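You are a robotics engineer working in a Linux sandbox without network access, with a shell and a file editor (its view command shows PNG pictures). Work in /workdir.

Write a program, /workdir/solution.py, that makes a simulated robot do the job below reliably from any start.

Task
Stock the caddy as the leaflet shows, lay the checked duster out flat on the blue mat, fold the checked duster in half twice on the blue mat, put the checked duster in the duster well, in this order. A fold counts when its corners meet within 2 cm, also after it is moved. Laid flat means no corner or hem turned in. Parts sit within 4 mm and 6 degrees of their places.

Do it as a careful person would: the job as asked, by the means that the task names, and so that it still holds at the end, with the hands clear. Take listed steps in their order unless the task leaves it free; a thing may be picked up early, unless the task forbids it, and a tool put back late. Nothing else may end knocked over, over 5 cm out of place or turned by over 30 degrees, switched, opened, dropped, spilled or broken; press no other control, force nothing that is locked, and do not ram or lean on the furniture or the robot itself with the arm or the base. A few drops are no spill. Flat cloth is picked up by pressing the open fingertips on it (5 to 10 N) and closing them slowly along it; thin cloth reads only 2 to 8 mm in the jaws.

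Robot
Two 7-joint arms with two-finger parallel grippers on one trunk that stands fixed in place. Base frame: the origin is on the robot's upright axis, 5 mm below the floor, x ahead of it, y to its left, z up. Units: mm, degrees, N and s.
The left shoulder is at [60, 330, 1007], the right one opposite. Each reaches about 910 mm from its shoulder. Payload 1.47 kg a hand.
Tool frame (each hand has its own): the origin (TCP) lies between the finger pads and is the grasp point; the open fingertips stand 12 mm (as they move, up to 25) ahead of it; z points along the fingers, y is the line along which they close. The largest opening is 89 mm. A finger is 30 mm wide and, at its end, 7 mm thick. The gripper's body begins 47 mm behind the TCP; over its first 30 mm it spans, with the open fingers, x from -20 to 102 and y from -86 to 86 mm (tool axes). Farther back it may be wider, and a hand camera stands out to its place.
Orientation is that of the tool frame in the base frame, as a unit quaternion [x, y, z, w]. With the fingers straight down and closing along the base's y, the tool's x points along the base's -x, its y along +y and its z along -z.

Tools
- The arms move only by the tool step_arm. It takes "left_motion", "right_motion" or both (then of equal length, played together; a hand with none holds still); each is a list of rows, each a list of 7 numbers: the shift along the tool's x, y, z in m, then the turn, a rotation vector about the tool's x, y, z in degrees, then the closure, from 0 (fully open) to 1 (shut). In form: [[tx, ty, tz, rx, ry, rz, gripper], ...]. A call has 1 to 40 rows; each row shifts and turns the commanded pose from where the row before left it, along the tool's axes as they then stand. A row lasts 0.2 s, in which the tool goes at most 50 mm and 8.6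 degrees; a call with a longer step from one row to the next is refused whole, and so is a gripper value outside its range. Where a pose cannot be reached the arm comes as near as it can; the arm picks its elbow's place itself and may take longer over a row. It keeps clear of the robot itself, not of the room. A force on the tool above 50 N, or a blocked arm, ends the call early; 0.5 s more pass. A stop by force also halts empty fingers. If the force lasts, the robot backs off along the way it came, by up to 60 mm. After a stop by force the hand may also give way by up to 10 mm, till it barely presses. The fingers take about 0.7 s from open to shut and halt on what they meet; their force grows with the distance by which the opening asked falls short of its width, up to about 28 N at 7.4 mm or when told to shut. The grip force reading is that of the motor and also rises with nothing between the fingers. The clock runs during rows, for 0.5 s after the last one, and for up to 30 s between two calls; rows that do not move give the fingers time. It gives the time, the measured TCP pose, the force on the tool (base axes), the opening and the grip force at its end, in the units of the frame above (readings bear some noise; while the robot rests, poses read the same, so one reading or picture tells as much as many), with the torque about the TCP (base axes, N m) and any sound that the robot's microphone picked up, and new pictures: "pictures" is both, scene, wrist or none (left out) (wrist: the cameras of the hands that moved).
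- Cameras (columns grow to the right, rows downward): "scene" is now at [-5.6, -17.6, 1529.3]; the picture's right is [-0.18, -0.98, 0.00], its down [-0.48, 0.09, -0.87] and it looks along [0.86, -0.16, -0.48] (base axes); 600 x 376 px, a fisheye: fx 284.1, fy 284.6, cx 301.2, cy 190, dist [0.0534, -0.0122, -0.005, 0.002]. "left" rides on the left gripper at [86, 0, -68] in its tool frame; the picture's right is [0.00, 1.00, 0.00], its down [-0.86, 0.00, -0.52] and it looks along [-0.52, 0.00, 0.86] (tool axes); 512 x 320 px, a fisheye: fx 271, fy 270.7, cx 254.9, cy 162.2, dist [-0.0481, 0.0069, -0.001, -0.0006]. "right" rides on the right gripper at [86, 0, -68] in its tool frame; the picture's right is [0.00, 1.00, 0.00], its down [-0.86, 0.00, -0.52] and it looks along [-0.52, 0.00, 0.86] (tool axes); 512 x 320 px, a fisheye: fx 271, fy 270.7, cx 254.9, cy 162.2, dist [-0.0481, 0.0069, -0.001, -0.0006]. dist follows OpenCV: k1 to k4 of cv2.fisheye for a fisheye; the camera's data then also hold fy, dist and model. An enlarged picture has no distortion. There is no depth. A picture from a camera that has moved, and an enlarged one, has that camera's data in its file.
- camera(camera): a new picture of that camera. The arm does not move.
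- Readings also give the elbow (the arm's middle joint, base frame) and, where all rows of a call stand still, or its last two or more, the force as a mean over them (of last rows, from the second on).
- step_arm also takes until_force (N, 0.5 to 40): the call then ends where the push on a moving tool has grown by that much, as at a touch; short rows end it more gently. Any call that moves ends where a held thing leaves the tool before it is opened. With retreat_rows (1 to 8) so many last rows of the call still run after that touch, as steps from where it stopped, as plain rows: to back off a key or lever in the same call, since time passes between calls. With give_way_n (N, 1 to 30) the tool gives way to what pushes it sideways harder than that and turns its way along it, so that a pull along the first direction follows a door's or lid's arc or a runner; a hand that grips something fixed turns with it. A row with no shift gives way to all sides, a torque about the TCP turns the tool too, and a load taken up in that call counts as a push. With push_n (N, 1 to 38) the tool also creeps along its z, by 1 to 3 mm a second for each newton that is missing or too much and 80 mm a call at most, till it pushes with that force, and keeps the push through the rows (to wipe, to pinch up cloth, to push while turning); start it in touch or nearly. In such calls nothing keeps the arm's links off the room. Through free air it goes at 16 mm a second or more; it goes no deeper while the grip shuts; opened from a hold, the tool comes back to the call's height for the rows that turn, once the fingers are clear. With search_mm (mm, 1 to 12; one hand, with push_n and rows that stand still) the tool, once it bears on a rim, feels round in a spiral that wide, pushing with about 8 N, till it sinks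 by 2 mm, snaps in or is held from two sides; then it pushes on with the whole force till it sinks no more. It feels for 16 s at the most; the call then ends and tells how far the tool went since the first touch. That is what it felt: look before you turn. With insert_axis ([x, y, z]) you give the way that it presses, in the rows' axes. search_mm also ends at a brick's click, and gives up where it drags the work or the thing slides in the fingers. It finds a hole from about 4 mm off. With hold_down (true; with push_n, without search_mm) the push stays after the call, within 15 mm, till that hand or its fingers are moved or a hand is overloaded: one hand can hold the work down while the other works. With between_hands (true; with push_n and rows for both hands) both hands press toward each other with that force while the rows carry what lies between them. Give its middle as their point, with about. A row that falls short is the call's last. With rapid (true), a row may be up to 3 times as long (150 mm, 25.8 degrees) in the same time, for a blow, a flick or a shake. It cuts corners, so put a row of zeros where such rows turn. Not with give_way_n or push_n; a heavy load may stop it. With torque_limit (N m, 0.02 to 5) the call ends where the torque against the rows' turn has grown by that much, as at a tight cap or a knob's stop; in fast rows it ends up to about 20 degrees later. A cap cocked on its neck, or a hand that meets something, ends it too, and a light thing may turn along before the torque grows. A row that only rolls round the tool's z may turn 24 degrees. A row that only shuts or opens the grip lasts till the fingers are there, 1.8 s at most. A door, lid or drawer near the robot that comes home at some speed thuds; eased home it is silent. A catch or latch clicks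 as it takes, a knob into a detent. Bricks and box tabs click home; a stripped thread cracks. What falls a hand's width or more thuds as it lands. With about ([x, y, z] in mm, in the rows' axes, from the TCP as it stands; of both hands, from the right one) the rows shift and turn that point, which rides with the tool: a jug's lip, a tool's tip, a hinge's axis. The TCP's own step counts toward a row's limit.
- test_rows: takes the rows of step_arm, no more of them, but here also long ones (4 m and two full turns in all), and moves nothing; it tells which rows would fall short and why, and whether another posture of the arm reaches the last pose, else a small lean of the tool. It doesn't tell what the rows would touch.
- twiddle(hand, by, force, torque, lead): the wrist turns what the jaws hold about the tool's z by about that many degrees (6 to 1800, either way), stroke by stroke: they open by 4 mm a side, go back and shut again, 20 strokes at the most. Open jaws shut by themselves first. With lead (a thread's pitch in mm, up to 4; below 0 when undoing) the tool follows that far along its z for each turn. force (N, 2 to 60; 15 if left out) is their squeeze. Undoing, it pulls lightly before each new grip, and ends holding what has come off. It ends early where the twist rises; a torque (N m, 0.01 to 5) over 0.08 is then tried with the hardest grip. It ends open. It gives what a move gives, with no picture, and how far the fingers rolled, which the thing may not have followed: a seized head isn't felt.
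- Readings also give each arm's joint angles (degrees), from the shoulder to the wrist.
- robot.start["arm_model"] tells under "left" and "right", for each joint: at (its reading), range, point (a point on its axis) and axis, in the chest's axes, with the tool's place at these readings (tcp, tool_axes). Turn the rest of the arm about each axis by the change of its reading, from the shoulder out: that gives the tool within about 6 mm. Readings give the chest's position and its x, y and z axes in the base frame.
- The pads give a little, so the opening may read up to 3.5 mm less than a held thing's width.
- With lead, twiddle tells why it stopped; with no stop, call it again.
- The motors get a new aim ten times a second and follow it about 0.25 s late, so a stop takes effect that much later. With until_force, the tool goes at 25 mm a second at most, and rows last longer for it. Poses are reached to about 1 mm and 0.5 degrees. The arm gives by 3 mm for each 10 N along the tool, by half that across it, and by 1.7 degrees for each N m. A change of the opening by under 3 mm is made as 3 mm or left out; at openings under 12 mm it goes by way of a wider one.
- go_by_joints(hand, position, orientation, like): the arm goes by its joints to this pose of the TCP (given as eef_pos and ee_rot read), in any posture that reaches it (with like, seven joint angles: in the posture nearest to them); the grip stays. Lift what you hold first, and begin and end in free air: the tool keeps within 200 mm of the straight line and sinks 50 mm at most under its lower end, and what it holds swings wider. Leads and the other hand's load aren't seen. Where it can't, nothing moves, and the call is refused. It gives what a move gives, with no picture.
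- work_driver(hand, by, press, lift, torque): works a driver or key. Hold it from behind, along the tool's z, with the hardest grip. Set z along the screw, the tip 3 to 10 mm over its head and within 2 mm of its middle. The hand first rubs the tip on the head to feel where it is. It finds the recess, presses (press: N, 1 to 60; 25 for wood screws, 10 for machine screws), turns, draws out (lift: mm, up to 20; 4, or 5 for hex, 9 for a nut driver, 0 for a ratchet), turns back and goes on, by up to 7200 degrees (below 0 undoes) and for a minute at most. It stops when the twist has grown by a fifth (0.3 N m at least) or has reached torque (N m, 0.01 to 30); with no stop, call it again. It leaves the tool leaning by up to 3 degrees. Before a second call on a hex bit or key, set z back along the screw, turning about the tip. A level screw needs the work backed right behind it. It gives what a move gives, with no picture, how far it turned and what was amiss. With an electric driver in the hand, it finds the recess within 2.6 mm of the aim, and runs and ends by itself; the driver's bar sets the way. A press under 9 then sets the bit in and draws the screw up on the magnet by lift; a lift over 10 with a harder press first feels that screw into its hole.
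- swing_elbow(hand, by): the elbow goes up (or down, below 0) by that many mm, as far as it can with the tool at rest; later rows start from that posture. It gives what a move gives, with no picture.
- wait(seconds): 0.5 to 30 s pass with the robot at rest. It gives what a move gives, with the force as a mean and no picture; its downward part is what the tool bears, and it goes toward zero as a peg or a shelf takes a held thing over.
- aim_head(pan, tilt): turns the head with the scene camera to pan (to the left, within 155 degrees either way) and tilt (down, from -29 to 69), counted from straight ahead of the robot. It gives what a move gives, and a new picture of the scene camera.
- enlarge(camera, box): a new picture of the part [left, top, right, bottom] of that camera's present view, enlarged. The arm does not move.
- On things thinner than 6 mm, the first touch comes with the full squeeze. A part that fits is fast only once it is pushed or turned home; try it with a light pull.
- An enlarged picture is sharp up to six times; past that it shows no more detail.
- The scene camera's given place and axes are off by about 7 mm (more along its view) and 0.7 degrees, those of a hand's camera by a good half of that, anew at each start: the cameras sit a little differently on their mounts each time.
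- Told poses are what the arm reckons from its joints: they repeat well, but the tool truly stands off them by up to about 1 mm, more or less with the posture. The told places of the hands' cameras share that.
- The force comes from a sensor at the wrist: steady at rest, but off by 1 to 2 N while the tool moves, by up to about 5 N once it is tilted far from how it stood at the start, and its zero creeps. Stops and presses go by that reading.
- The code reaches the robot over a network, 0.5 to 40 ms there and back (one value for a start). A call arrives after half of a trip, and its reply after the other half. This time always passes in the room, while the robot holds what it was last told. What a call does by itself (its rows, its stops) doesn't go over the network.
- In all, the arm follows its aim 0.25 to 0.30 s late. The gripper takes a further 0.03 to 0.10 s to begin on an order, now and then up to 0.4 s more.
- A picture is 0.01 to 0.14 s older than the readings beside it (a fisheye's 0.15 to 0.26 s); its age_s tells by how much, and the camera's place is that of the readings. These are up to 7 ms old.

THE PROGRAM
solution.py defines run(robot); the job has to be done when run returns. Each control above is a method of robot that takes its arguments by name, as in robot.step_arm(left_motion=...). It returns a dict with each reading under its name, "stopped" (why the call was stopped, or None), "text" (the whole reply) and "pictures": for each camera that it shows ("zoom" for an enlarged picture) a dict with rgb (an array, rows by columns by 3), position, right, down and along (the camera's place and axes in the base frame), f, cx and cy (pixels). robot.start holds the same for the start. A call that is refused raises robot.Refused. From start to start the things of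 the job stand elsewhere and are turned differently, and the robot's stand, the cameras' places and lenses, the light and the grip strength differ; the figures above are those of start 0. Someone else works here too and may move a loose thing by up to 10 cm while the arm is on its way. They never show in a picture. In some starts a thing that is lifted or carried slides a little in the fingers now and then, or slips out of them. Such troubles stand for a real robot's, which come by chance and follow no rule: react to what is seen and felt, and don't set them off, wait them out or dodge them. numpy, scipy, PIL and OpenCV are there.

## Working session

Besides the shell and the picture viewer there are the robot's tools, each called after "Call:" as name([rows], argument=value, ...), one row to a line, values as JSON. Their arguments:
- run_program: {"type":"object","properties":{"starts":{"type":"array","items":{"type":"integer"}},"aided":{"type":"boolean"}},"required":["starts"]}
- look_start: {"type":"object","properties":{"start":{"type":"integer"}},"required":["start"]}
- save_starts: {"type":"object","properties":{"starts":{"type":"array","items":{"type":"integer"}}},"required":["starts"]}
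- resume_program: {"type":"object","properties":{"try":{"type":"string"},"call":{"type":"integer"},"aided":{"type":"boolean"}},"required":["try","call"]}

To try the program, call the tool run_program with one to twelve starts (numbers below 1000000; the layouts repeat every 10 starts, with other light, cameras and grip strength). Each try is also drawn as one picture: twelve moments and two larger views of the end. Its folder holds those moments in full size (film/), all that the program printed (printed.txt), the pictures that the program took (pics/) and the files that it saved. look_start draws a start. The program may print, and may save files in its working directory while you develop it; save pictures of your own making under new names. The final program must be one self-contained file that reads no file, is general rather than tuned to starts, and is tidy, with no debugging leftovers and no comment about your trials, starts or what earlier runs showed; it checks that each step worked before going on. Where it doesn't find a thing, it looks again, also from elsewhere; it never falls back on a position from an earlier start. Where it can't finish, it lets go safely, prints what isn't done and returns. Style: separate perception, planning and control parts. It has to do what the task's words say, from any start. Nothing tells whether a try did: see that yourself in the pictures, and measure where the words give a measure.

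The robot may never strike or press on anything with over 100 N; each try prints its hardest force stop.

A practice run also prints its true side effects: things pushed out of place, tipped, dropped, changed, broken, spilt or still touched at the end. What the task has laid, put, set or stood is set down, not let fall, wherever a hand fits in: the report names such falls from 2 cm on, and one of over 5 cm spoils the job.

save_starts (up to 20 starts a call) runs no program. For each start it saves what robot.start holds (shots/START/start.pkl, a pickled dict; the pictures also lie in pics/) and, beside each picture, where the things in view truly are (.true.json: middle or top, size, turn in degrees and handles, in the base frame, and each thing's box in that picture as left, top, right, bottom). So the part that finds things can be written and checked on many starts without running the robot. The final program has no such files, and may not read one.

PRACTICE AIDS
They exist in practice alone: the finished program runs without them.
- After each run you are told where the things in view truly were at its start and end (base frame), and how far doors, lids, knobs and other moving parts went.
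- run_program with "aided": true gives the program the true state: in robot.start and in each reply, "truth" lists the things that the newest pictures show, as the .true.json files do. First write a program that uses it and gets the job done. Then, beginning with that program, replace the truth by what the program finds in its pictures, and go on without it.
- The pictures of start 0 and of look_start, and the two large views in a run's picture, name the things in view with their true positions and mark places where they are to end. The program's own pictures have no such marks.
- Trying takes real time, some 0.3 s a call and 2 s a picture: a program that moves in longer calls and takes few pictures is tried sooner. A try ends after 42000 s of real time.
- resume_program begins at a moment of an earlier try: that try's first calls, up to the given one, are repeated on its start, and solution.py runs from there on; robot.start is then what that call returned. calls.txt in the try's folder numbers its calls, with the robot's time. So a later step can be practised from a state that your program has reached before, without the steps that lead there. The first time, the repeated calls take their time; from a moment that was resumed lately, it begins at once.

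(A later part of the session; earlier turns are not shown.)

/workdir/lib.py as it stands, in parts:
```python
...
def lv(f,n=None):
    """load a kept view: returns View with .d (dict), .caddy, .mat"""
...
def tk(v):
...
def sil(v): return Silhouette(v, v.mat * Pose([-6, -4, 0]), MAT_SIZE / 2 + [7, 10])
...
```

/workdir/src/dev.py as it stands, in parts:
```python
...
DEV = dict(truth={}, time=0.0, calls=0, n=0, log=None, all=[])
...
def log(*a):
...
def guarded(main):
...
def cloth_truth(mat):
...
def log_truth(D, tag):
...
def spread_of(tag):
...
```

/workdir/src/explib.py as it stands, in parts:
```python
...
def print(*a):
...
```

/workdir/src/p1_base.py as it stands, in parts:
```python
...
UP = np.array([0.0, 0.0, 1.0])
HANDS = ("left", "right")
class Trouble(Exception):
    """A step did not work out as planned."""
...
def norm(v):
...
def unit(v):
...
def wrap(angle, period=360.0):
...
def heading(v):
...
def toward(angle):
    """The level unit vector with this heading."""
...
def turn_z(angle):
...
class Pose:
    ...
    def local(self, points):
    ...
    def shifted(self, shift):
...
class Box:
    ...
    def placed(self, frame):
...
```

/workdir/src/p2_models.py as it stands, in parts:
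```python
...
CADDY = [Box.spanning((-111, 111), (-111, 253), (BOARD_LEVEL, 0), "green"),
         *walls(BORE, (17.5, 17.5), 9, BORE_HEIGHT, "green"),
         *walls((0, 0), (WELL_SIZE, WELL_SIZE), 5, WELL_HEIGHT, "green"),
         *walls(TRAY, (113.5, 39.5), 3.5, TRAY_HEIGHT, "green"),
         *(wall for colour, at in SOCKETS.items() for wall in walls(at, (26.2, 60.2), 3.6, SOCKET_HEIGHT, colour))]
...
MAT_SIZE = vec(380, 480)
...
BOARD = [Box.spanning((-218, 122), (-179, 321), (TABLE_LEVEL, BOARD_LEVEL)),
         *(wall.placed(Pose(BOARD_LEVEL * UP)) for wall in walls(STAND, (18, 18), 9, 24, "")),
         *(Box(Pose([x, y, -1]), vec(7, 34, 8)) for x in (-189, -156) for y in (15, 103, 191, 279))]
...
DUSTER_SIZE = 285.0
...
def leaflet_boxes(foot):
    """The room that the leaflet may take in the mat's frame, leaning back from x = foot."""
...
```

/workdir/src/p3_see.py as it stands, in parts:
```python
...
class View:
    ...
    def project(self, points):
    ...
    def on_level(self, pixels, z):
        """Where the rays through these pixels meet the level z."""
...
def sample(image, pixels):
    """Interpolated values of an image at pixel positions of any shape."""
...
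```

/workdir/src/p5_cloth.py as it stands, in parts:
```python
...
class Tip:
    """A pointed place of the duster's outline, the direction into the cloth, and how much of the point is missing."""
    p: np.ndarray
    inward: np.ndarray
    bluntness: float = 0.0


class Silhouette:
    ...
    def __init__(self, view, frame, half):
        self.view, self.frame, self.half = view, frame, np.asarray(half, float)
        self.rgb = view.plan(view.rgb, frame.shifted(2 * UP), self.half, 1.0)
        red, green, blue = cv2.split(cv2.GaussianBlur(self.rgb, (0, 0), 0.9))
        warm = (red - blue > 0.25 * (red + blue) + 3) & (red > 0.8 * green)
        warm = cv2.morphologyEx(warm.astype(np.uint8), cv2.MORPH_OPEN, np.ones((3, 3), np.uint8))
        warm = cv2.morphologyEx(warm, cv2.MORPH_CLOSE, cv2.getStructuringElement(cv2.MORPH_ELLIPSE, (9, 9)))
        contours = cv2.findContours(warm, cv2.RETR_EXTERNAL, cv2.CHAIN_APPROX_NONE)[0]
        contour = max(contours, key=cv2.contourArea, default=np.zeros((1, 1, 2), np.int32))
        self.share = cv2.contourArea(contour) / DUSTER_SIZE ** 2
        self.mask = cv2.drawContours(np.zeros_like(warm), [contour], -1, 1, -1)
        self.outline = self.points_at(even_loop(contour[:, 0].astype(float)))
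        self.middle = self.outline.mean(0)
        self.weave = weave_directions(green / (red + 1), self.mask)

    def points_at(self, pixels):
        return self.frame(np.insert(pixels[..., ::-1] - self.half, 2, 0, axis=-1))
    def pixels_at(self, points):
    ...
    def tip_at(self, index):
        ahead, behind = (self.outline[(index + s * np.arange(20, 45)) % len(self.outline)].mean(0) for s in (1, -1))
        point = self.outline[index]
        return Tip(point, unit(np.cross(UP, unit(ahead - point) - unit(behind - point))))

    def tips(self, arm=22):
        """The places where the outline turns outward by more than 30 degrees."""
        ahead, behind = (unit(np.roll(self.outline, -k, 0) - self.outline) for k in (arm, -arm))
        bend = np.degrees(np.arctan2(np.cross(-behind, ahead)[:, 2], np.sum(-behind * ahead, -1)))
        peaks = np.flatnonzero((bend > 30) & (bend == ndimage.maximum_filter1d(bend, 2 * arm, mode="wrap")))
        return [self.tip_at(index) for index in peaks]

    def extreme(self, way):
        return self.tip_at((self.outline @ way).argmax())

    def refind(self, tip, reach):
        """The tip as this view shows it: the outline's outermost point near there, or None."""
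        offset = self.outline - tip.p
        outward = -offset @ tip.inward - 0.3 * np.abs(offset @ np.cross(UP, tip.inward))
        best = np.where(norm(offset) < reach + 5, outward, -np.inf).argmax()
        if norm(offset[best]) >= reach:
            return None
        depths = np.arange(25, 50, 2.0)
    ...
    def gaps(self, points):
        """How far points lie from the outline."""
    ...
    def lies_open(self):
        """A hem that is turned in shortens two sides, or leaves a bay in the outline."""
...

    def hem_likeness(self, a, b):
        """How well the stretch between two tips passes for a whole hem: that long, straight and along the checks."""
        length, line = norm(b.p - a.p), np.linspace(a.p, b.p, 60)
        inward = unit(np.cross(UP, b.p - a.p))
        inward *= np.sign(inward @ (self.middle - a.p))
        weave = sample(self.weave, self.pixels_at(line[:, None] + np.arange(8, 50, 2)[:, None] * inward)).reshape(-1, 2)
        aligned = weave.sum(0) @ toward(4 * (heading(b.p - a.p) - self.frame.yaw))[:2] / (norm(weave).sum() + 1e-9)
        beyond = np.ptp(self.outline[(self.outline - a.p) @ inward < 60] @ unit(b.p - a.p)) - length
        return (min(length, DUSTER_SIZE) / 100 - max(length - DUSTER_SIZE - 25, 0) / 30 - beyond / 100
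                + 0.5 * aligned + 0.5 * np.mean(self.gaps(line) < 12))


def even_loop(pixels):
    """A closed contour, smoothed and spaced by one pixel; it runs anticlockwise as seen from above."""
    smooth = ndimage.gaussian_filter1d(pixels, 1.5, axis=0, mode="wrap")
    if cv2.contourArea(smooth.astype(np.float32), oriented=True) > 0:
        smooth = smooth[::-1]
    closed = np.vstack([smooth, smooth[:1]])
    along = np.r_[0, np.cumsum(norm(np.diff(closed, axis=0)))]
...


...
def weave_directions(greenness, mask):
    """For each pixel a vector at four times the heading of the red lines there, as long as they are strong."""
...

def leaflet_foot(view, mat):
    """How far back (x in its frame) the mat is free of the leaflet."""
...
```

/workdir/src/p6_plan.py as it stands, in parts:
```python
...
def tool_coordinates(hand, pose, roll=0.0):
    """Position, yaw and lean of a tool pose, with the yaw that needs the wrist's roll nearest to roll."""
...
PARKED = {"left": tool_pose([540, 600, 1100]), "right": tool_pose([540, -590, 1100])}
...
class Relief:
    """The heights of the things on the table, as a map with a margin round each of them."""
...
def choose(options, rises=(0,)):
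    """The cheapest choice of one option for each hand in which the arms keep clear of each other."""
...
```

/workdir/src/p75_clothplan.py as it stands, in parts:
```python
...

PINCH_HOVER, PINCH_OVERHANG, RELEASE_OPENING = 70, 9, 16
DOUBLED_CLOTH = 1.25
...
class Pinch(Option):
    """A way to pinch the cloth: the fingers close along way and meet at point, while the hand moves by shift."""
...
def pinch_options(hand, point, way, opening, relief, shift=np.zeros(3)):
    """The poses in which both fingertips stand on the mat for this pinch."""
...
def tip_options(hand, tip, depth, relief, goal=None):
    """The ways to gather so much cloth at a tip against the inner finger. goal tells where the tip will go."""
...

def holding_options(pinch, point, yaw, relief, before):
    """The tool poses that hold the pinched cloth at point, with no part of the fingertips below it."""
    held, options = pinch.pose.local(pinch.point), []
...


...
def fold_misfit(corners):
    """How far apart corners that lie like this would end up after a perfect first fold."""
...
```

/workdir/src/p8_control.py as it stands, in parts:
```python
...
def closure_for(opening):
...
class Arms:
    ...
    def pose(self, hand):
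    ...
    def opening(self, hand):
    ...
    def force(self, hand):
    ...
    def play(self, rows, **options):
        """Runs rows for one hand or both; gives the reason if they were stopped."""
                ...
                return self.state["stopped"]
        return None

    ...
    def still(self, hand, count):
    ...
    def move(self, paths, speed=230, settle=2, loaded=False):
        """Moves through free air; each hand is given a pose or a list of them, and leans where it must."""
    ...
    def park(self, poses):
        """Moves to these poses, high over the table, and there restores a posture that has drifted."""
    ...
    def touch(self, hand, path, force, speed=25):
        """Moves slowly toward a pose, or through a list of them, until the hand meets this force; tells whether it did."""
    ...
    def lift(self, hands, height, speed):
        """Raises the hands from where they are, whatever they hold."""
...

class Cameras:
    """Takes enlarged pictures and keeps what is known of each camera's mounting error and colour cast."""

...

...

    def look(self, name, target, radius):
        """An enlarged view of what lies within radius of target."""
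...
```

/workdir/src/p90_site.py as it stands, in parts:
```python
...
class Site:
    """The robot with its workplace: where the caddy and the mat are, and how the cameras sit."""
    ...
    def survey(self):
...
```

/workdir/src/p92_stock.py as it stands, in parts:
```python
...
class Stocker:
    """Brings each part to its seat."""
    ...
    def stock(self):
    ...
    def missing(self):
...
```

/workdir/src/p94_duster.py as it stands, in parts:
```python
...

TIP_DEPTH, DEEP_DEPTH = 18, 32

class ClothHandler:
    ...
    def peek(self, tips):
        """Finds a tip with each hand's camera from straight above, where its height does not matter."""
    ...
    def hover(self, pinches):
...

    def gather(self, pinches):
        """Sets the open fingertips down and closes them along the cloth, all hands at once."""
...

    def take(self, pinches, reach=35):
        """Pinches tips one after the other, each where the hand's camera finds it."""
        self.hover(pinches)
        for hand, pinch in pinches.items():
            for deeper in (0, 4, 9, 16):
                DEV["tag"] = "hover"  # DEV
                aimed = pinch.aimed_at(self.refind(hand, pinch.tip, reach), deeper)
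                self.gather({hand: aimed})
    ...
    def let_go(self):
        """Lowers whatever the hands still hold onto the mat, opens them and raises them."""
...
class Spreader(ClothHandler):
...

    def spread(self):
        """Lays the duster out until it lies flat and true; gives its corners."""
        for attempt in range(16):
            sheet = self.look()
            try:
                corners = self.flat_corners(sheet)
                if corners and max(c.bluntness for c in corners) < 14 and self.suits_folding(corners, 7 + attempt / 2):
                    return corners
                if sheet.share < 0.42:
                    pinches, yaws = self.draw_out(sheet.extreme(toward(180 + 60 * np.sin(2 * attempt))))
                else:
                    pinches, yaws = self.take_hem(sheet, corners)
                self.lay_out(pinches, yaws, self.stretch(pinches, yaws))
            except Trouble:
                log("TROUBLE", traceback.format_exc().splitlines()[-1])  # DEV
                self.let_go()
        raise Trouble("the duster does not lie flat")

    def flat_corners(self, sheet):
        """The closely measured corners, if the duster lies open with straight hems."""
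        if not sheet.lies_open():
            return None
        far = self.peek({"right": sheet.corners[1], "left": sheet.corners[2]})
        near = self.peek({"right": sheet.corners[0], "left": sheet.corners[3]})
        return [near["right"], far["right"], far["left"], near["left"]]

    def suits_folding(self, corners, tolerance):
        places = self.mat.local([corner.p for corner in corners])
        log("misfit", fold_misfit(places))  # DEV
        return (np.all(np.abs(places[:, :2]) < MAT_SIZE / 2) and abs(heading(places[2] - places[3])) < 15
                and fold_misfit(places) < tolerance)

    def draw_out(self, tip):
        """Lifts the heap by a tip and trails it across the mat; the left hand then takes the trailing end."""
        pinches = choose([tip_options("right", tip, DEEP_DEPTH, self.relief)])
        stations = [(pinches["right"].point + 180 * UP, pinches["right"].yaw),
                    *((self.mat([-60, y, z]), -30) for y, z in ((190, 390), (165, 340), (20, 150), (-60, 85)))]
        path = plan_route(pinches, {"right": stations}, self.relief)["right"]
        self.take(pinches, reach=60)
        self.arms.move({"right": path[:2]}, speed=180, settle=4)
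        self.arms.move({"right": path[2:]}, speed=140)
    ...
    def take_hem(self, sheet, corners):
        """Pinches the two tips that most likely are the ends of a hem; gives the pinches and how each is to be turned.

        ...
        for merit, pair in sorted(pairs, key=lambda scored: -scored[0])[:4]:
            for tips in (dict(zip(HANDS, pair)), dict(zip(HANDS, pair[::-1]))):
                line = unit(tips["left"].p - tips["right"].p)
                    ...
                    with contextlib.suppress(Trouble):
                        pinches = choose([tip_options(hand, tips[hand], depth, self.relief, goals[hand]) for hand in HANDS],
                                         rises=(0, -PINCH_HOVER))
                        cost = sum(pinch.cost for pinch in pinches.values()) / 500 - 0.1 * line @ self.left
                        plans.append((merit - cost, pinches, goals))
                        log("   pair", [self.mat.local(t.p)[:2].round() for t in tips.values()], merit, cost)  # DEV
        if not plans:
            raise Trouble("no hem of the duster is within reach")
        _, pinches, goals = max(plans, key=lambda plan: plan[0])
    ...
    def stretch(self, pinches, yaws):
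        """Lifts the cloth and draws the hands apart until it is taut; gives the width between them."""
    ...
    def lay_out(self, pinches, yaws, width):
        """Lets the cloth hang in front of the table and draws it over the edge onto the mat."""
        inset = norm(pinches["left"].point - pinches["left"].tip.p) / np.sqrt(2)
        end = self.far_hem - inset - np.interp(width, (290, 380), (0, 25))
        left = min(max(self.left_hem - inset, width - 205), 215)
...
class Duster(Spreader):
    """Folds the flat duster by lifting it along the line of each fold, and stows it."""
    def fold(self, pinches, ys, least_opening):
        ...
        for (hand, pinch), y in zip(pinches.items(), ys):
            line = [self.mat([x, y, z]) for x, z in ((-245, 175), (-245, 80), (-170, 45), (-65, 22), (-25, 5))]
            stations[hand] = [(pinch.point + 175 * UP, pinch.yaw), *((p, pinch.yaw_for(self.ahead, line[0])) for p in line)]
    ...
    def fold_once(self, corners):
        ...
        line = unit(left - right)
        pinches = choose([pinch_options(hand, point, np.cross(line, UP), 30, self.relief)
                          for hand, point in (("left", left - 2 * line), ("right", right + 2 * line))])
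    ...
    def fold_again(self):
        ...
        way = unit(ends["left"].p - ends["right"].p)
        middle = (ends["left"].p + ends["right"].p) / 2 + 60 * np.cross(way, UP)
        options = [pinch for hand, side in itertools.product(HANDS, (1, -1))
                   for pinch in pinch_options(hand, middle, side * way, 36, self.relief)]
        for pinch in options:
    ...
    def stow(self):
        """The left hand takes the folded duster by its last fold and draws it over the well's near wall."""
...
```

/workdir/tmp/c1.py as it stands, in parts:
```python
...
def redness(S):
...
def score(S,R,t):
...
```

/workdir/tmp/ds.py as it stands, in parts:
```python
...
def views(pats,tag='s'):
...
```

View /workdir/tmp/a.png

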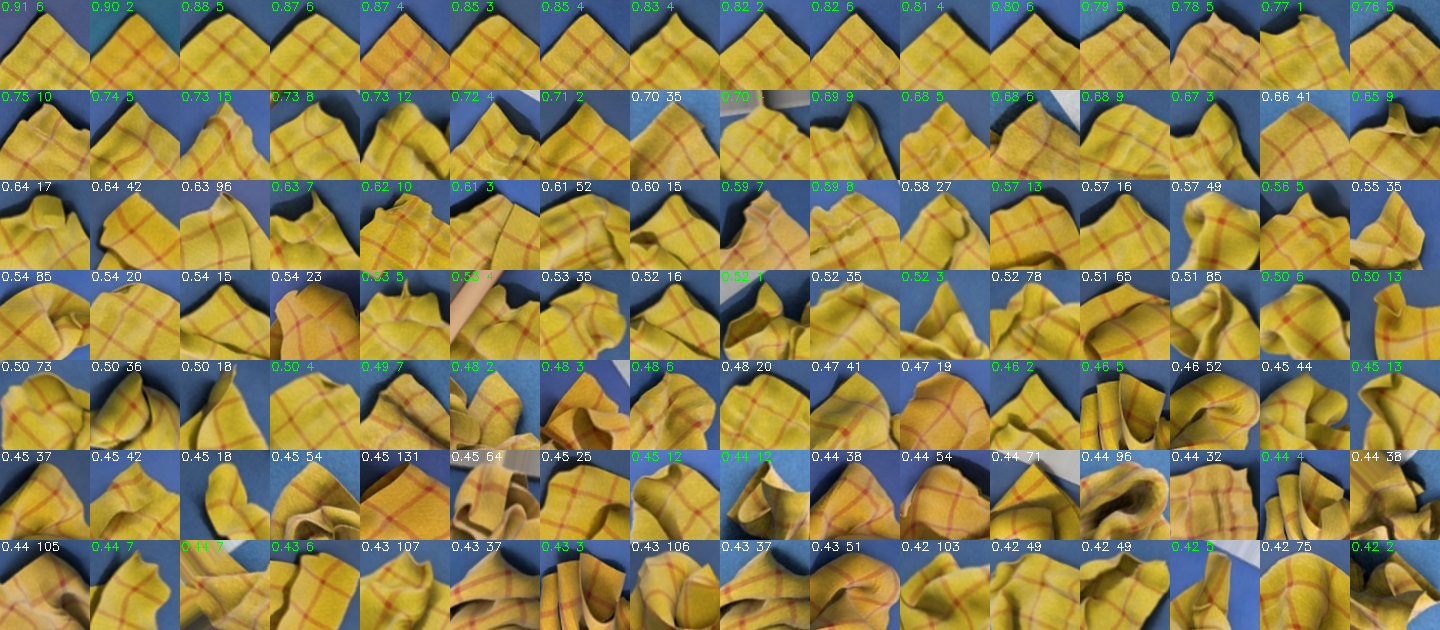

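```bash
cd /workdir && cat > tmp/c2.py <<'E'
__name__='x'; exec(open('/workdir/tmp/c1.py').read())
from scipy.optimize import minimize
def feats(S,a,b,sa,sb):
    length, line = norm(b.p - a.p), np.linspace(a.p, b.p, 60)
    inward = unit(np.cross(UP, b.p - a.p)); inward *= np.sign(inward @ (S.middle - a.p))
    weave = sample(S.weave, S.pixels_at(line[:, None] + np.arange(8, 50, 2)[:, None] * inward)).reshape(-1, 2)
    aligned = weave.sum(0) @ toward(4 * (heading(b.p - a.p) - S.frame.yaw))[:2] / (norm(weave).sum() + 1e-9)
    beyond = np.ptp(S.outline[(S.outline - a.p) @ inward < 60] @ unit(b.p - a.p)) - length
    outside=-((S.outline-a.p)@inward).min()
    return [min(length,DUSTER_SIZE)/100,max(length-DUSTER_SIZE-15,0)/30,beyond/100,aligned,np.mean(S.gaps(line)<12),min(sa,sb),max(sa,sb),outside/100]
D=[]
for v in views(sys.argv[1:]):
    if v.held or v.open>.88: continue
    S=sil(v)
    if S.share<.4: continue
    R=cv2.GaussianBlur(redness(S).astype(np.float32),(0,0),2.5); K=np.array([v.on_level(v.project(k),S.frame.p[2]) for k in tk(v)])
    T=S.tips(); sc=[score(S,R,t)[0] for t in T]; d=np.array([norm((K-t.p)[:,:2]) for t in T])
    X=[];Y=[];H=[]
    for i,j in itertools.combinations(range(len(T)),2):
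        X.append(feats(S,T[i],T[j],sc[i],sc[j])); H.append(S.hem_likeness(T[i],T[j]))
        Y.append(min(d[i,k]+d[j,(k+s)%4] for k in range(4) for s in (1,-1)))
    D.append((np.array(X),np.array(Y),np.array(H),v.file))
print(len(D),'best possible',np.percentile([y.min() for x,y,h,f in D],[25,50,75]),'old',np.percentile([y[h.argmax()] for x,y,h,f in D],[25,50,75]))
def loss(w):
    L=0
    for x,y,h,f in D:
        s=x@w; p=np.exp(s-s.max()); p/=p.sum(); t=np.exp(-y/20); t/=t.sum(); L-=(t*np.log(p+1e-12)).sum()*np.exp(-y.min()/100)
    return L+.05*w@w
w=minimize(loss,np.zeros(8)).x; print(w,np.percentile([y[(x@w).argmax()] for x,y,h,f in D],[25,50,75]))
print([(f.split('start')[1][:-4],int(y.min()),int(y[h.argmax()]),int(y[(x@w).argmax()])) for x,y,h,f in D if y[h.argmax()]>y.min()+15 or y[(x@w).argmax()]>y.min()+15])
E
time python3 tmp/c2.py 031 035
```

```text
39 best possible [11.03 18.85 27.51] old [ 37.6   66.04 154.02]
[ 0.42 -1.89 -1.36  1.23 -0.3   1.19  2.78 -1.49] [23.14 40.95 50.37]
[('5/v028', 40, 156, 40), ('5/v033', 45, 151, 45), ('5/v038', 12, 176, 19), ('9/v019', 25, 38, 42), ('21/v019', 8, 112, 79), ('21/v030', 14, 105, 24), ('21/v034', 23, 138, 23), ('21/v039', 12, 194, 58), ('21/v060', 4, 184, 9), ('21/v064', 7, 7, 52), ('21/v068', 12, 94, 26), ('21/v072', 22, 138, 22), ('21/v076', 31, 48, 48), ('21/v089', 18, 18, 54), ('21/v092', 43, 167, 45), ('21/v097', 29, 66, 66), ('21/v101', 11, 52, 17), ('21/v105', 18, 56, 30), ('21/v109', 31, 56, 50), ('21/v113', 21, 201, 41), ('21/v117', 19, 195, 60), ('21/v121', 24, 203, 65), ('21/v131', 21, 45, 45), ('23/v018', 5, 68, 42), ('23/v022', 23, 62, 23), ('24/v018', 4, 93, 45), ('26/v028', 7, 239, 14), ('27/v016', 11, 197, 95), ('29/v018', 39, 66, 66)]
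real	0m10.761s
user	0m10.713s
sys	0m0.516s
```

```bash
cd /workdir && grep -n "def sample" -A12 src/p3_see.py && grep -n "press_and_shut\|DUSTER_SIZE =" src/*.py && python3 - <<'E'
from lib import *
for r,ns in (('039_start29',(15,16,19,20)),('035_start29',(29,30,37,38)),('035_start23',range(30,45))):
  for n in ns:
    try: v=lv(r,n)
    except: continue
    if v.d['tag']!='peek': continue
    S=sil(v); K=tk(v); k=K[norm(v.project(K)-256).argmin()]
    if k[2]-v.mat.p[2]>4: continue
    L=v.mat.local(k); o=[]
    red,g,b=cv2.split(S.rgb); q=g/(red+1)
    for ax in (0,1):
        a=-np.sign(L[ax]-v.mat.local(K.mean(0))[ax])*v.mat.R[:,ax]; b=-np.sign(L[1-ax]-v.mat.local(K.mean(0))[1-ax])*v.mat.R[:,1-ax]
        u=np.arange(10,45,.5); p=sample(q,S.pixels_at(k+u[:,None,None]*a+np.outer(range(8,20),b))).mean(1); o.append(u[ndimage.gaussian_filter1d(p,3).argmin()])
    print(r,n,norm(v.project(K)-256).argmin(),o)
E
```

```text
87:def sample(image, pixels):
88-    """Interpolated values of an image at pixel positions of any shape."""
89-    pixels = np.asarray(pixels, np.float32)
90-    flat = pixels.reshape(-1, 2)
91-    padded = np.zeros((len(flat) // 1024 + 1, 1024, 2), np.float32)
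92-    padded.reshape(-1, 2)[:len(flat)] = flat
93-    values = cv2.remap(image, padded, None, cv2.INTER_LINEAR, borderMode=cv2.BORDER_REPLICATE)
94-    return values.reshape(-1, *image.shape[2:])[:len(flat)].reshape(pixels.shape[:-1] + image.shape[2:])
95-
96-
97-def white_point(view):
98-    """The camera's colour cast, taken from the bright, nearly grey surfaces in view."""
99-    pixels = cv2.GaussianBlur(view.raw, (0, 0), 2).reshape(-1, 3)
src/p2_models.py:154:DUSTER_SIZE = 285.0
src/p8_control.py:135:    def press_and_shut(self, shifts, force):
src/p94_duster.py:64:        arms.press_and_shut({hand: pinch.shift for hand, pinch in pinches.items()}, 7)
035_start29 29 2 [np.float64(18.0), np.float64(20.0)]
035_start29 30 3 [np.float64(28.5), np.float64(33.0)]
035_start29 37 2 [np.float64(21.0), np.float64(18.5)]
035_start29 38 3 [np.float64(27.0), np.float64(34.0)]
035_start23 31 3 [np.float64(26.0), np.float64(19.0)]
035_start23 35 1 [np.float64(32.5), np.float64(18.0)]
035_start23 38 3 [np.float64(27.5), np.float64(17.0)]
035_start23 40 1 [np.float64(32.5), np.float64(18.5)]
035_start23 43 3 [np.float64(27.5), np.float64(17.0)]
```

```bash
cd /workdir && python3 - <<'E'
import glob,re,ast,numpy as np
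for r in sorted(glob.glob('runs/03[15]*')):
    L=[];S=[]
    for l in open(r+'/log.txt'):
        m=re.search(r'LOOK.*share ([\d.]+).*\| (\[\[.*\]\]) open ([\d.]+)',l)
        if m and float(m[3])>.9:
            K=np.array(ast.literal_eval(m[2])); L.append(np.linalg.norm(K-np.roll(K,-1,0),axis=1)); S.append(float(m[1]))
    if L: print(r,len(L),np.max(L,0).round(),max(S))
E
```

```text
runs/031_start5 1 [270. 276. 266. 254.] 0.96
runs/031_start7 6 [273. 289. 284. 278.] 1.04
runs/031_start9 5 [278. 276. 275. 279.] 1.03
runs/035_start23 26 [291. 271. 280. 287.] 1.04
runs/035_start24 14 [278. 271. 282. 279.] 1.08
runs/035_start25 28 [266. 264. 285. 280.] 1.0
runs/035_start29 30 [276. 288. 280. 282.] 1.03
```

```bash
cd /workdir && python3 - <<'E'
import re
p='src/p5_cloth.py'; s=open(p).read()
s=s.replace('''        self.weave = weave_directions(green / (red + 1), self.mask)
''','''        self.weave = weave_directions(green / (red + 1), self.mask)
        self.checks = red_lines(green / (red + 1), self.mask)
''')
s=s.replace('''    """A pointed place of the duster's outline, the direction into the cloth, and how much of the point is missing."""
    p: np.ndarray
    inward: np.ndarray
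    bluntness: float = 0.0
''','''    """A pointed place of the duster's outline, and the direction into the cloth.

    bluntness is how much is missing of a square point; trueness is how well the checks there suit a corner.
    """
    p: np.ndarray
    inward: np.ndarray
    bluntness: float = 0.0
    trueness: float = 1.0
''')
s=s.replace('''        point = self.outline[index]
        return Tip(point, unit(np.cross(UP, unit(ahead - point) - unit(behind - point))))
''','''        point = self.outline[index]
        return Tip(point, unit(np.cross(UP, unit(ahead - point) - unit(behind - point))),
                   trueness=self.corner_likeness(point, heading(ahead - point), heading(behind - point)))

    def corner_likeness(self, point, first, second):
        """How well the red lines match those of a corner whose hems leave point with about these headings."""
        grid = np.array(list(itertools.product(np.arange(5, 76, 2.5), repeat=2)))
        weights = np.exp(-norm(grid / 78) ** 2)
        weights /= weights.sum()

        def standardised(values):
            values = values - (values @ weights)[..., None]
            return values / np.sqrt(values ** 2 @ weights + 1e-4)[..., None]

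        ideal = standardised(np.exp(-(wrap(grid - CHECK_MARGIN, CHECK_PITCH) / 5.6) ** 2).max(1))
        grids = grid + np.array(list(itertools.product(range(-8, 9, 4), repeat=2)))[:, None]
        hems = [[toward(first + a), toward(second + b)] for a, b in itertools.product((-10, 0, 10), repeat=2)]
        seen = sample(self.checks, self.pixels_at(point + grids @ np.array(hems)[:, None]))
        return float((standardised(seen) * ideal @ weights).max())
''')
a=s.index('    def hem_likeness'); b=s.index('def even_loop')
s=s[:a]+'''    def hem_likeness(self, a, b):
        """How well the stretch between two tips passes for a whole hem: from corner to corner along the checks."""
        length, line = norm(b.p - a.p), np.linspace(a.p, b.p, 60)
        inward = unit(np.cross(UP, b.p - a.p))
        inward *= np.sign(inward @ (self.middle - a.p))
        weave = sample(self.weave, self.pixels_at(line[:, None] + np.arange(8, 50, 2)[:, None] * inward)).reshape(-1, 2)
        aligned = weave.sum(0) @ toward(4 * (heading(b.p - a.p) - self.frame.yaw))[:2] / (norm(weave).sum() + 1e-9)
        depths = (self.outline - a.p) @ inward
        jutting = np.ptp(self.outline[depths < 60] @ unit(b.p - a.p)) - length - depths.min()
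        return (2 * (a.trueness + b.trueness) + 1.2 * aligned - jutting / 70
                + min(length, DUSTER_SIZE) / 150 - max(length - DUSTER_SIZE - 15, 0) / 16)


'''+s[b:]
s=s.replace('''def leaflet_foot''','''def red_lines(greenness, mask):
    """For each pixel of the cloth how red it is, from 0 on the yellow ground to 1 on the lines."""
    inside = cv2.erode(mask, np.ones((5, 5), np.uint8)) > 0
    red, yellow = np.percentile(greenness[inside] if inside.any() else greenness, [4, 60])
    redness = np.clip((yellow - greenness) / (yellow - red + 1e-6), 0, 1) * inside
    return cv2.GaussianBlur(redness.astype(np.float32), (0, 0), 2.5)


def leaflet_foot''')
open(p,'w').write(s)
p='src/p2_models.py'; s=open(p).read()
s=s.replace('DUSTER_SIZE = 285.0','DUSTER_SIZE, CHECK_PITCH, CHECK_MARGIN = 285.0, 39.0, 25.0'); open(p,'w').write(s)
p='src/p8_control.py'; s=open(p).read()
a=s.index('    def press_and_shut'); b=s.index('class Cameras')
s=s[:a]+'''    def press_and_grip(self, shifts, force, opening):
        """Presses the fingertips down and brings them slowly to this opening, while each hand moves by its shift."""
        count, rows = 1 + int(max(abs(self.opening(hand) - opening) for hand in shifts) / 3.5), {}
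        for hand, shift in shifts.items():
            step = self.pose(hand).R.T @ shift / count / 1000
            ramp = np.linspace(self.closure[hand], closure_for(opening), count + 1)[1:]
            rows[hand] = self.still(hand, 4) + [[*step, 0, 0, 0, closure] for closure in ramp]
            self.closure[hand] = ramp[-1]
            rows[hand] += self.still(hand, 2)
        down = unit(-sum(self.pose(hand).R[2] for hand in shifts))
        return self.play(rows, push_n=force, insert_axis=down.tolist())


'''+s[b:]
open(p,'w').write(s)

p='src/p94_duster.py'; s=open(p).read()
s=s.replace("TIP_DEPTH, DEEP_DEPTH = 18, 32","TIP_DEPTH, DEEP_DEPTH, SHARP_CORNER = 18, 28, 13")
a=s.index('    def gather(self'); b=s.index('    def take(self')
s=s[:a]+'''    def stroke(self, pinches, force, opening):
        """Sets the fingertips down and moves them along the cloth to this opening, all hands at once."""
        arms = self.arms
        for hand, pinch in pinches.items():
            arms.closure[hand] = closure_for(pinch.opening)
        arms.move({hand: [pinch.pose.shifted(rise * UP - pinch.shift) for rise in (35, 9)]
                   for hand, pinch in pinches.items()}, speed=90)
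        for hand in pinches:
            arms.touch(hand, arms.pose(hand).shifted(-25 * UP), 3, speed=12)
        arms.press_and_grip({hand: pinch.shift for hand, pinch in pinches.items()}, force, opening)
        forces = [arms.force(hand) for hand in pinches]  # DEV
        arms.lift(pinches, 14, 60)
        log("gather" if opening == 0 else "smooth", DEV["n"], [(h, self.mat.local(p.point)[:2], tool_coordinates(h, p.pose)[3:].round(), p.opening, arms.opening(h)) for h, p in pinches.items()], forces)  # DEV

    def gather(self, pinches):
        self.stroke(pinches, 7, 0)

'''+s[b:]
a=s.index('    def spread(self'); b=s.index('    def draw_out')
s=s[:a]+'''    def spread(self):
        """Lays the duster out until it lies flat and true; gives its corners."""
        for attempt in range(20):
            sheet, corners = self.look(), None
            try:
                if sheet.lies_open():
                    sheet, corners = self.smooth_corners(sheet)
                    if self.suits_folding(corners, 12 + attempt):
                        return corners
                pinches, yaws = self.take_hem(sheet, corners) or self.draw_out(sheet, 180 + 60 * np.sin(2 * attempt))
                self.lay_out(pinches, yaws, self.stretch(pinches, yaws))
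            except Trouble:
                log("TROUBLE", traceback.format_exc().splitlines()[-1])  # DEV
                self.let_go()
        raise Trouble("the duster does not lie flat")

    def smooth_corners(self, sheet):
        """Measures the corners closely and strokes blunt ones outward with opening fingers."""
        for last in (False, False, True):
            near = self.peek({"right": sheet.corners[0], "left": sheet.corners[3]})
            far = self.peek({"right": sheet.corners[1], "left": sheet.corners[2]})
            corners = [near["right"], far["right"], far["left"], near["left"]]
            blunt = [(hand, corner) for hand, corner in zip(("right", "right", "left", "left"), corners)
                     if corner.bluntness > SHARP_CORNER]
            if last or not blunt:
                return sheet, corners
            for hand, corner in blunt:
                start = corner.p + (37 - min(corner.bluntness, 25) / 2) * corner.inward
                strokes = choose([smoothing_options(hand, start, -corner.inward, self.relief)])
                self.hover(strokes)
                self.stroke(strokes, 4, SMOOTHING_SPAN)
                self.arms.lift(strokes, 150, 200)
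            sheet = self.look()

    def suits_folding(self, corners, tolerance):
        places = self.mat.local([corner.p for corner in corners])
        log("misfit", fold_misfit(places))  # DEV
        return (max(corner.bluntness for corner in corners) <= SHARP_CORNER and fold_misfit(places) < tolerance
                and np.all(np.abs(places[:, :2]) < MAT_SIZE / 2) and abs(heading(places[2] - places[3])) < 15)

'''+s[b:]
s=s.replace('''    def draw_out(self, tip):
        """Lifts the heap by a tip and trails it across the mat; the left hand then takes the trailing end."""
        pinches = choose([tip_options("right", tip, DEEP_DEPTH, self.relief)])''','''    def draw_out(self, sheet, side):
        """Lifts the heap by its tip on this side and trails it across the mat; the left hand takes the trailing end."""
        pinches = choose([tip_options("right", sheet.extreme(toward(side)), DEEP_DEPTH, self.relief)])''')
a=s.index('        """Pinches the two tips that most'); b=s.index('            for tips in (dict')
s=s[:a]+'''        """Pinches the two tips that most likely are the ends of a hem, if there are any within reach.

        Gives the pinches and how each is to be turned. Once all corners show, the blunter ones are left to trail.
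        """
        if sheet.share < 0.42:
            return None
        if corners:
            pairs = [(-(a.bluntness + b.bluntness) / 30, (a, b)) for a, b in zip(corners, corners[1:] + corners[:1])]
        else:
            pairs = [(sheet.hem_likeness(a, b), (a, b)) for a, b in itertools.combinations(sheet.tips(), 2)
                     if norm(a.p - b.p) > 130]
        plans = []
        for merit, pair in sorted(pairs, key=lambda scored: -scored[0])[:5]:
'''+s[b:]
s=s.replace('''choose([tip_options(hand, tips[hand], depth, self.relief, goals[hand]) for hand in HANDS],
                                         rises=(0, -PINCH_HOVER))''','''choose([tip_options(hand, tip, TIP_DEPTH if tip.trueness > 0.55 else DEEP_DEPTH,
                                                      self.relief, goals[hand]) for hand, tip in tips.items()],
                                         rises=(0, -PINCH_HOVER))''')
s=s.replace('''            raise Trouble("no hem of the duster is within reach")''','''            return None''')
s=s.replace("np.interp(width, (290, 380), (0, 25))","np.interp(width, (285, 335), (0, 45))")
s=s.replace('''[self.mat.local(t.p)[:2].round() for t in tips.values()], merit''','''[(self.mat.local(t.p)[:2].round(), t.trueness) for t in tips.values()], merit''')
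s=s.replace('''for x, z in ((-245, 175), (-245, 80), (-170, 45), (-65, 22), (-25, 5))]''','''for x, z in (((-245, 175), (-245, 80), (-170, 45), (-45, 22), (-5, 5)) if DEV["edge"] else ((-175, 160), (-140, 115), (-80, 50), (-20, 22), (20, 5)))]''')
s=s.replace('np.cross(line, UP), 30, self.relief)','np.cross(line, UP), DEV["op1"], self.relief)').replace('+ 60 * np.cross(way, UP)','+ DEV["off2"] * np.cross(way, UP)').replace('side * way, 36, self.relief','side * way, DEV["op2"], self.relief')
s=s.replace('''        self.hover(pinches)
        self.gather(pinches)
        log_truth(self, "pinched")  # DEV
        if min(''','''        self.hover(pinches)
        for h, p in pinches.items(): DEV["tag"] = "hover"; self.site.cameras.look(h, p.point, 100)  # DEV
        self.gather(pinches)
        log_truth(self, "pinched")  # DEV
        if min(''')
open(p,'w').write(s)
p='src/p75_clothplan.py'; s=open(p).read()
s=s.replace("PINCH_HOVER, PINCH_OVERHANG, RELEASE_OPENING = 70, 9, 16","PINCH_HOVER, PINCH_OVERHANG, RELEASE_OPENING, SMOOTHING_SPAN = 70, 9, 16, 40")
s=s.replace('''def holding_options''','''def smoothing_options(hand, start, outward, relief):
    """The ways to set the shut fingers down at start and to open them, so that one holds and one strokes outward."""
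    options = []
    for skew in range(-30, 31, 15):
        shift = SMOOTHING_SPAN / 2 * turn_z(skew) @ outward
        options += [Pinch(hand, p.pose, p.cost + skew ** 2 / 30, p.point, p.way, 0, shift)
                    for p in pinch_options(hand, start + shift, unit(shift), SMOOTHING_SPAN, relief)]
    return options


def holding_options''')
open(p,'w').write(s)
E
cat > exp/f1.py <<'E'
def main(robot):
    rng = np.random.default_rng(int(robot.start["pictures"]["scene"]["rgb"].sum()))
    DEV.update(edge=int(rng.integers(2)), op1=int(rng.choice([34, 52])), off2=int(rng.choice([40, 65]))); DEV["op2"] = DEV["op1"] + 4
    site = DEV["site"] = Site(robot); site.survey(); S = Stocker(site); S.stock()
    log("STOCKED", [p.name for p in S.missing()], {k: DEV[k] for k in ("edge", "op1", "off2")})
    D = Duster(site)
    c = D.spread(); log("FLAT", cloth_truth(D.mat)); D.fold_once(c); D.look(); spread_of("F1"); D.fold_again(); S = D.look(); spread_of("F2")
    D.stow(); D.arms.park(PARKED); DEV["tag"] = "top"; site.cameras.look("scene", site.caddy.p, 150); spread_of("WELL")
run = guarded(main)
E
./build.sh exp/f1.py && cat > tmp/t5.py <<'E'
exec(open('/workdir/tmp/ds.py').read())
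class FS: pass
for v in views(['035_start21','035_start26','035_start25']):
    if v.held: continue
    t0=time.time(); S=sil(v); D=Duster.__new__(Duster); D.mat=v.mat; D.ahead,D.left=v.mat.R[:,0],v.mat.R[:,1]; foot=leaflet_foot(v,v.mat)
    D.relief=Relief(v.mat,[b.placed(v.caddy) for b in CADDY+BOARD]+[b.placed(v.mat) for b in leaflet_boxes(foot)]); D.far_hem=min(115,foot-40); D.left_hem=float(np.clip(100-v.mat.p[1],100,215))
    D.take=lambda *a,**k:None; DEV['echo']=False
    if S.lies_open():
        print(v.file[-14:],[len(smoothing_options(h,c.p+30*c.inward,-c.inward,D.relief)) for h,c in zip(("right","right","left","left"),S.corners)]); continue
    r=D.take_hem(S,None); K=np.array([v.on_level(v.project(k),S.frame.p[2]) for k in tk(v)])
    print(v.file[-14:],round(S.share,2),r and [(int(norm(K-p.tip.p).argmin()),int(norm(K-p.tip.p).min()),round(p.tip.trueness,2)) for p in r[0].values()],round(time.time()-t0,1))
E
python3 tmp/t5.py
```

```text
2299 solution.py
art21/v012.pkl 0.34 None 0.0
art21/v019.pkl 0.47 [(3, 4, 0.77), (2, 45, 0.45)] 0.5
art21/v025.pkl 0.36 None 0.0
art21/v030.pkl 0.71 [(1, 10, 0.37), (0, 17, 0.28)] 0.5
art21/v034.pkl 0.65 [(3, 5, 0.81), (0, 17, 0.44)] 0.7
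art21/v039.pkl 0.62 [(3, 5, 0.86), (0, 6, 0.52)] 0.6
art21/v043.pkl 0.38 None 0.0
art21/v048.pkl 0.26 None 0.0
art21/v051.pkl 0.28 None 0.0
art21/v056.pkl 0.61 [(3, 4, 0.85), (2, 32, 0.27)] 0.5
art21/v060.pkl 0.7 [(0, 8, 0.69), (1, 1, 0.58)] 0.7
art21/v064.pkl 0.49 [(3, 50, 0.48), (2, 2, 0.46)] 0.5
art21/v068.pkl 0.5 [(2, 13, 0.28), (3, 13, 0.5)] 0.5
art21/v072.pkl 0.63 [(3, 11, 0.55), (0, 11, 0.69)] 0.5
art21/v076.pkl 0.49 [(1, 29, 0.26), (0, 18, 0.48)] 0.4
art21/v079.pkl 0.22 None 0.0
art21/v084.pkl 0.33 None 0.0
art21/v089.pkl 0.57 [(2, 2, 0.58), (1, 51, 0.59)] 0.4
art21/v092.pkl 0.52 [(2, 8, 0.52), (1, 37, 0.3)] 0.4
art21/v097.pkl 0.51 [(3, 43, 0.28), (0, 17, 0.58)] 0.4
art21/v101.pkl 0.58 [(1, 6, 0.55), (0, 10, 0.3)] 0.4
art21/v105.pkl 0.59 [(1, 10, 0.4), (2, 19, 0.38)] 0.6
art21/v109.pkl 0.76 [(2, 38, 0.32), (1, 35, 0.45)] 0.6
art21/v113.pkl 0.44 [(1, 25, 0.25), (0, 16, 0.52)] 0.4
art21/v117.pkl 0.46 [(1, 45, 0.36), (0, 15, 0.57)] 0.4
art21/v121.pkl 0.48 [(0, 15, 0.55), (3, 19, 0.49)] 0.4
art21/v131.pkl 0.78 [(2, 27, 0.6), (3, 18, 0.37)] 0.8
art26/v012.pkl 0.33 None 0.0
art26/v018.pkl 0.5 [(2, 48, 0.28), (3, 5, 0.79)] 0.4
art26/v024.pkl 0.49 [(2, 47, 0.33), (3, 9, 0.65)] 0.4
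art26/v028.pkl 0.52 None 0.3
art25/v012.pkl 0.3 None 0.0
art25/v019.pkl 0.33 None 0.0
art25/v024.pkl 0.58 [(2, 5, 0.76), (1, 6, 0.68)] 0.7
art25/v028.pkl [146, 24, 20, 74]
art25/v036.pkl [139, 21, 29, 150]
art25/v084.pkl [138, 15, 17, 152]
art25/v130.pkl [139, 22, 17, 96]
```

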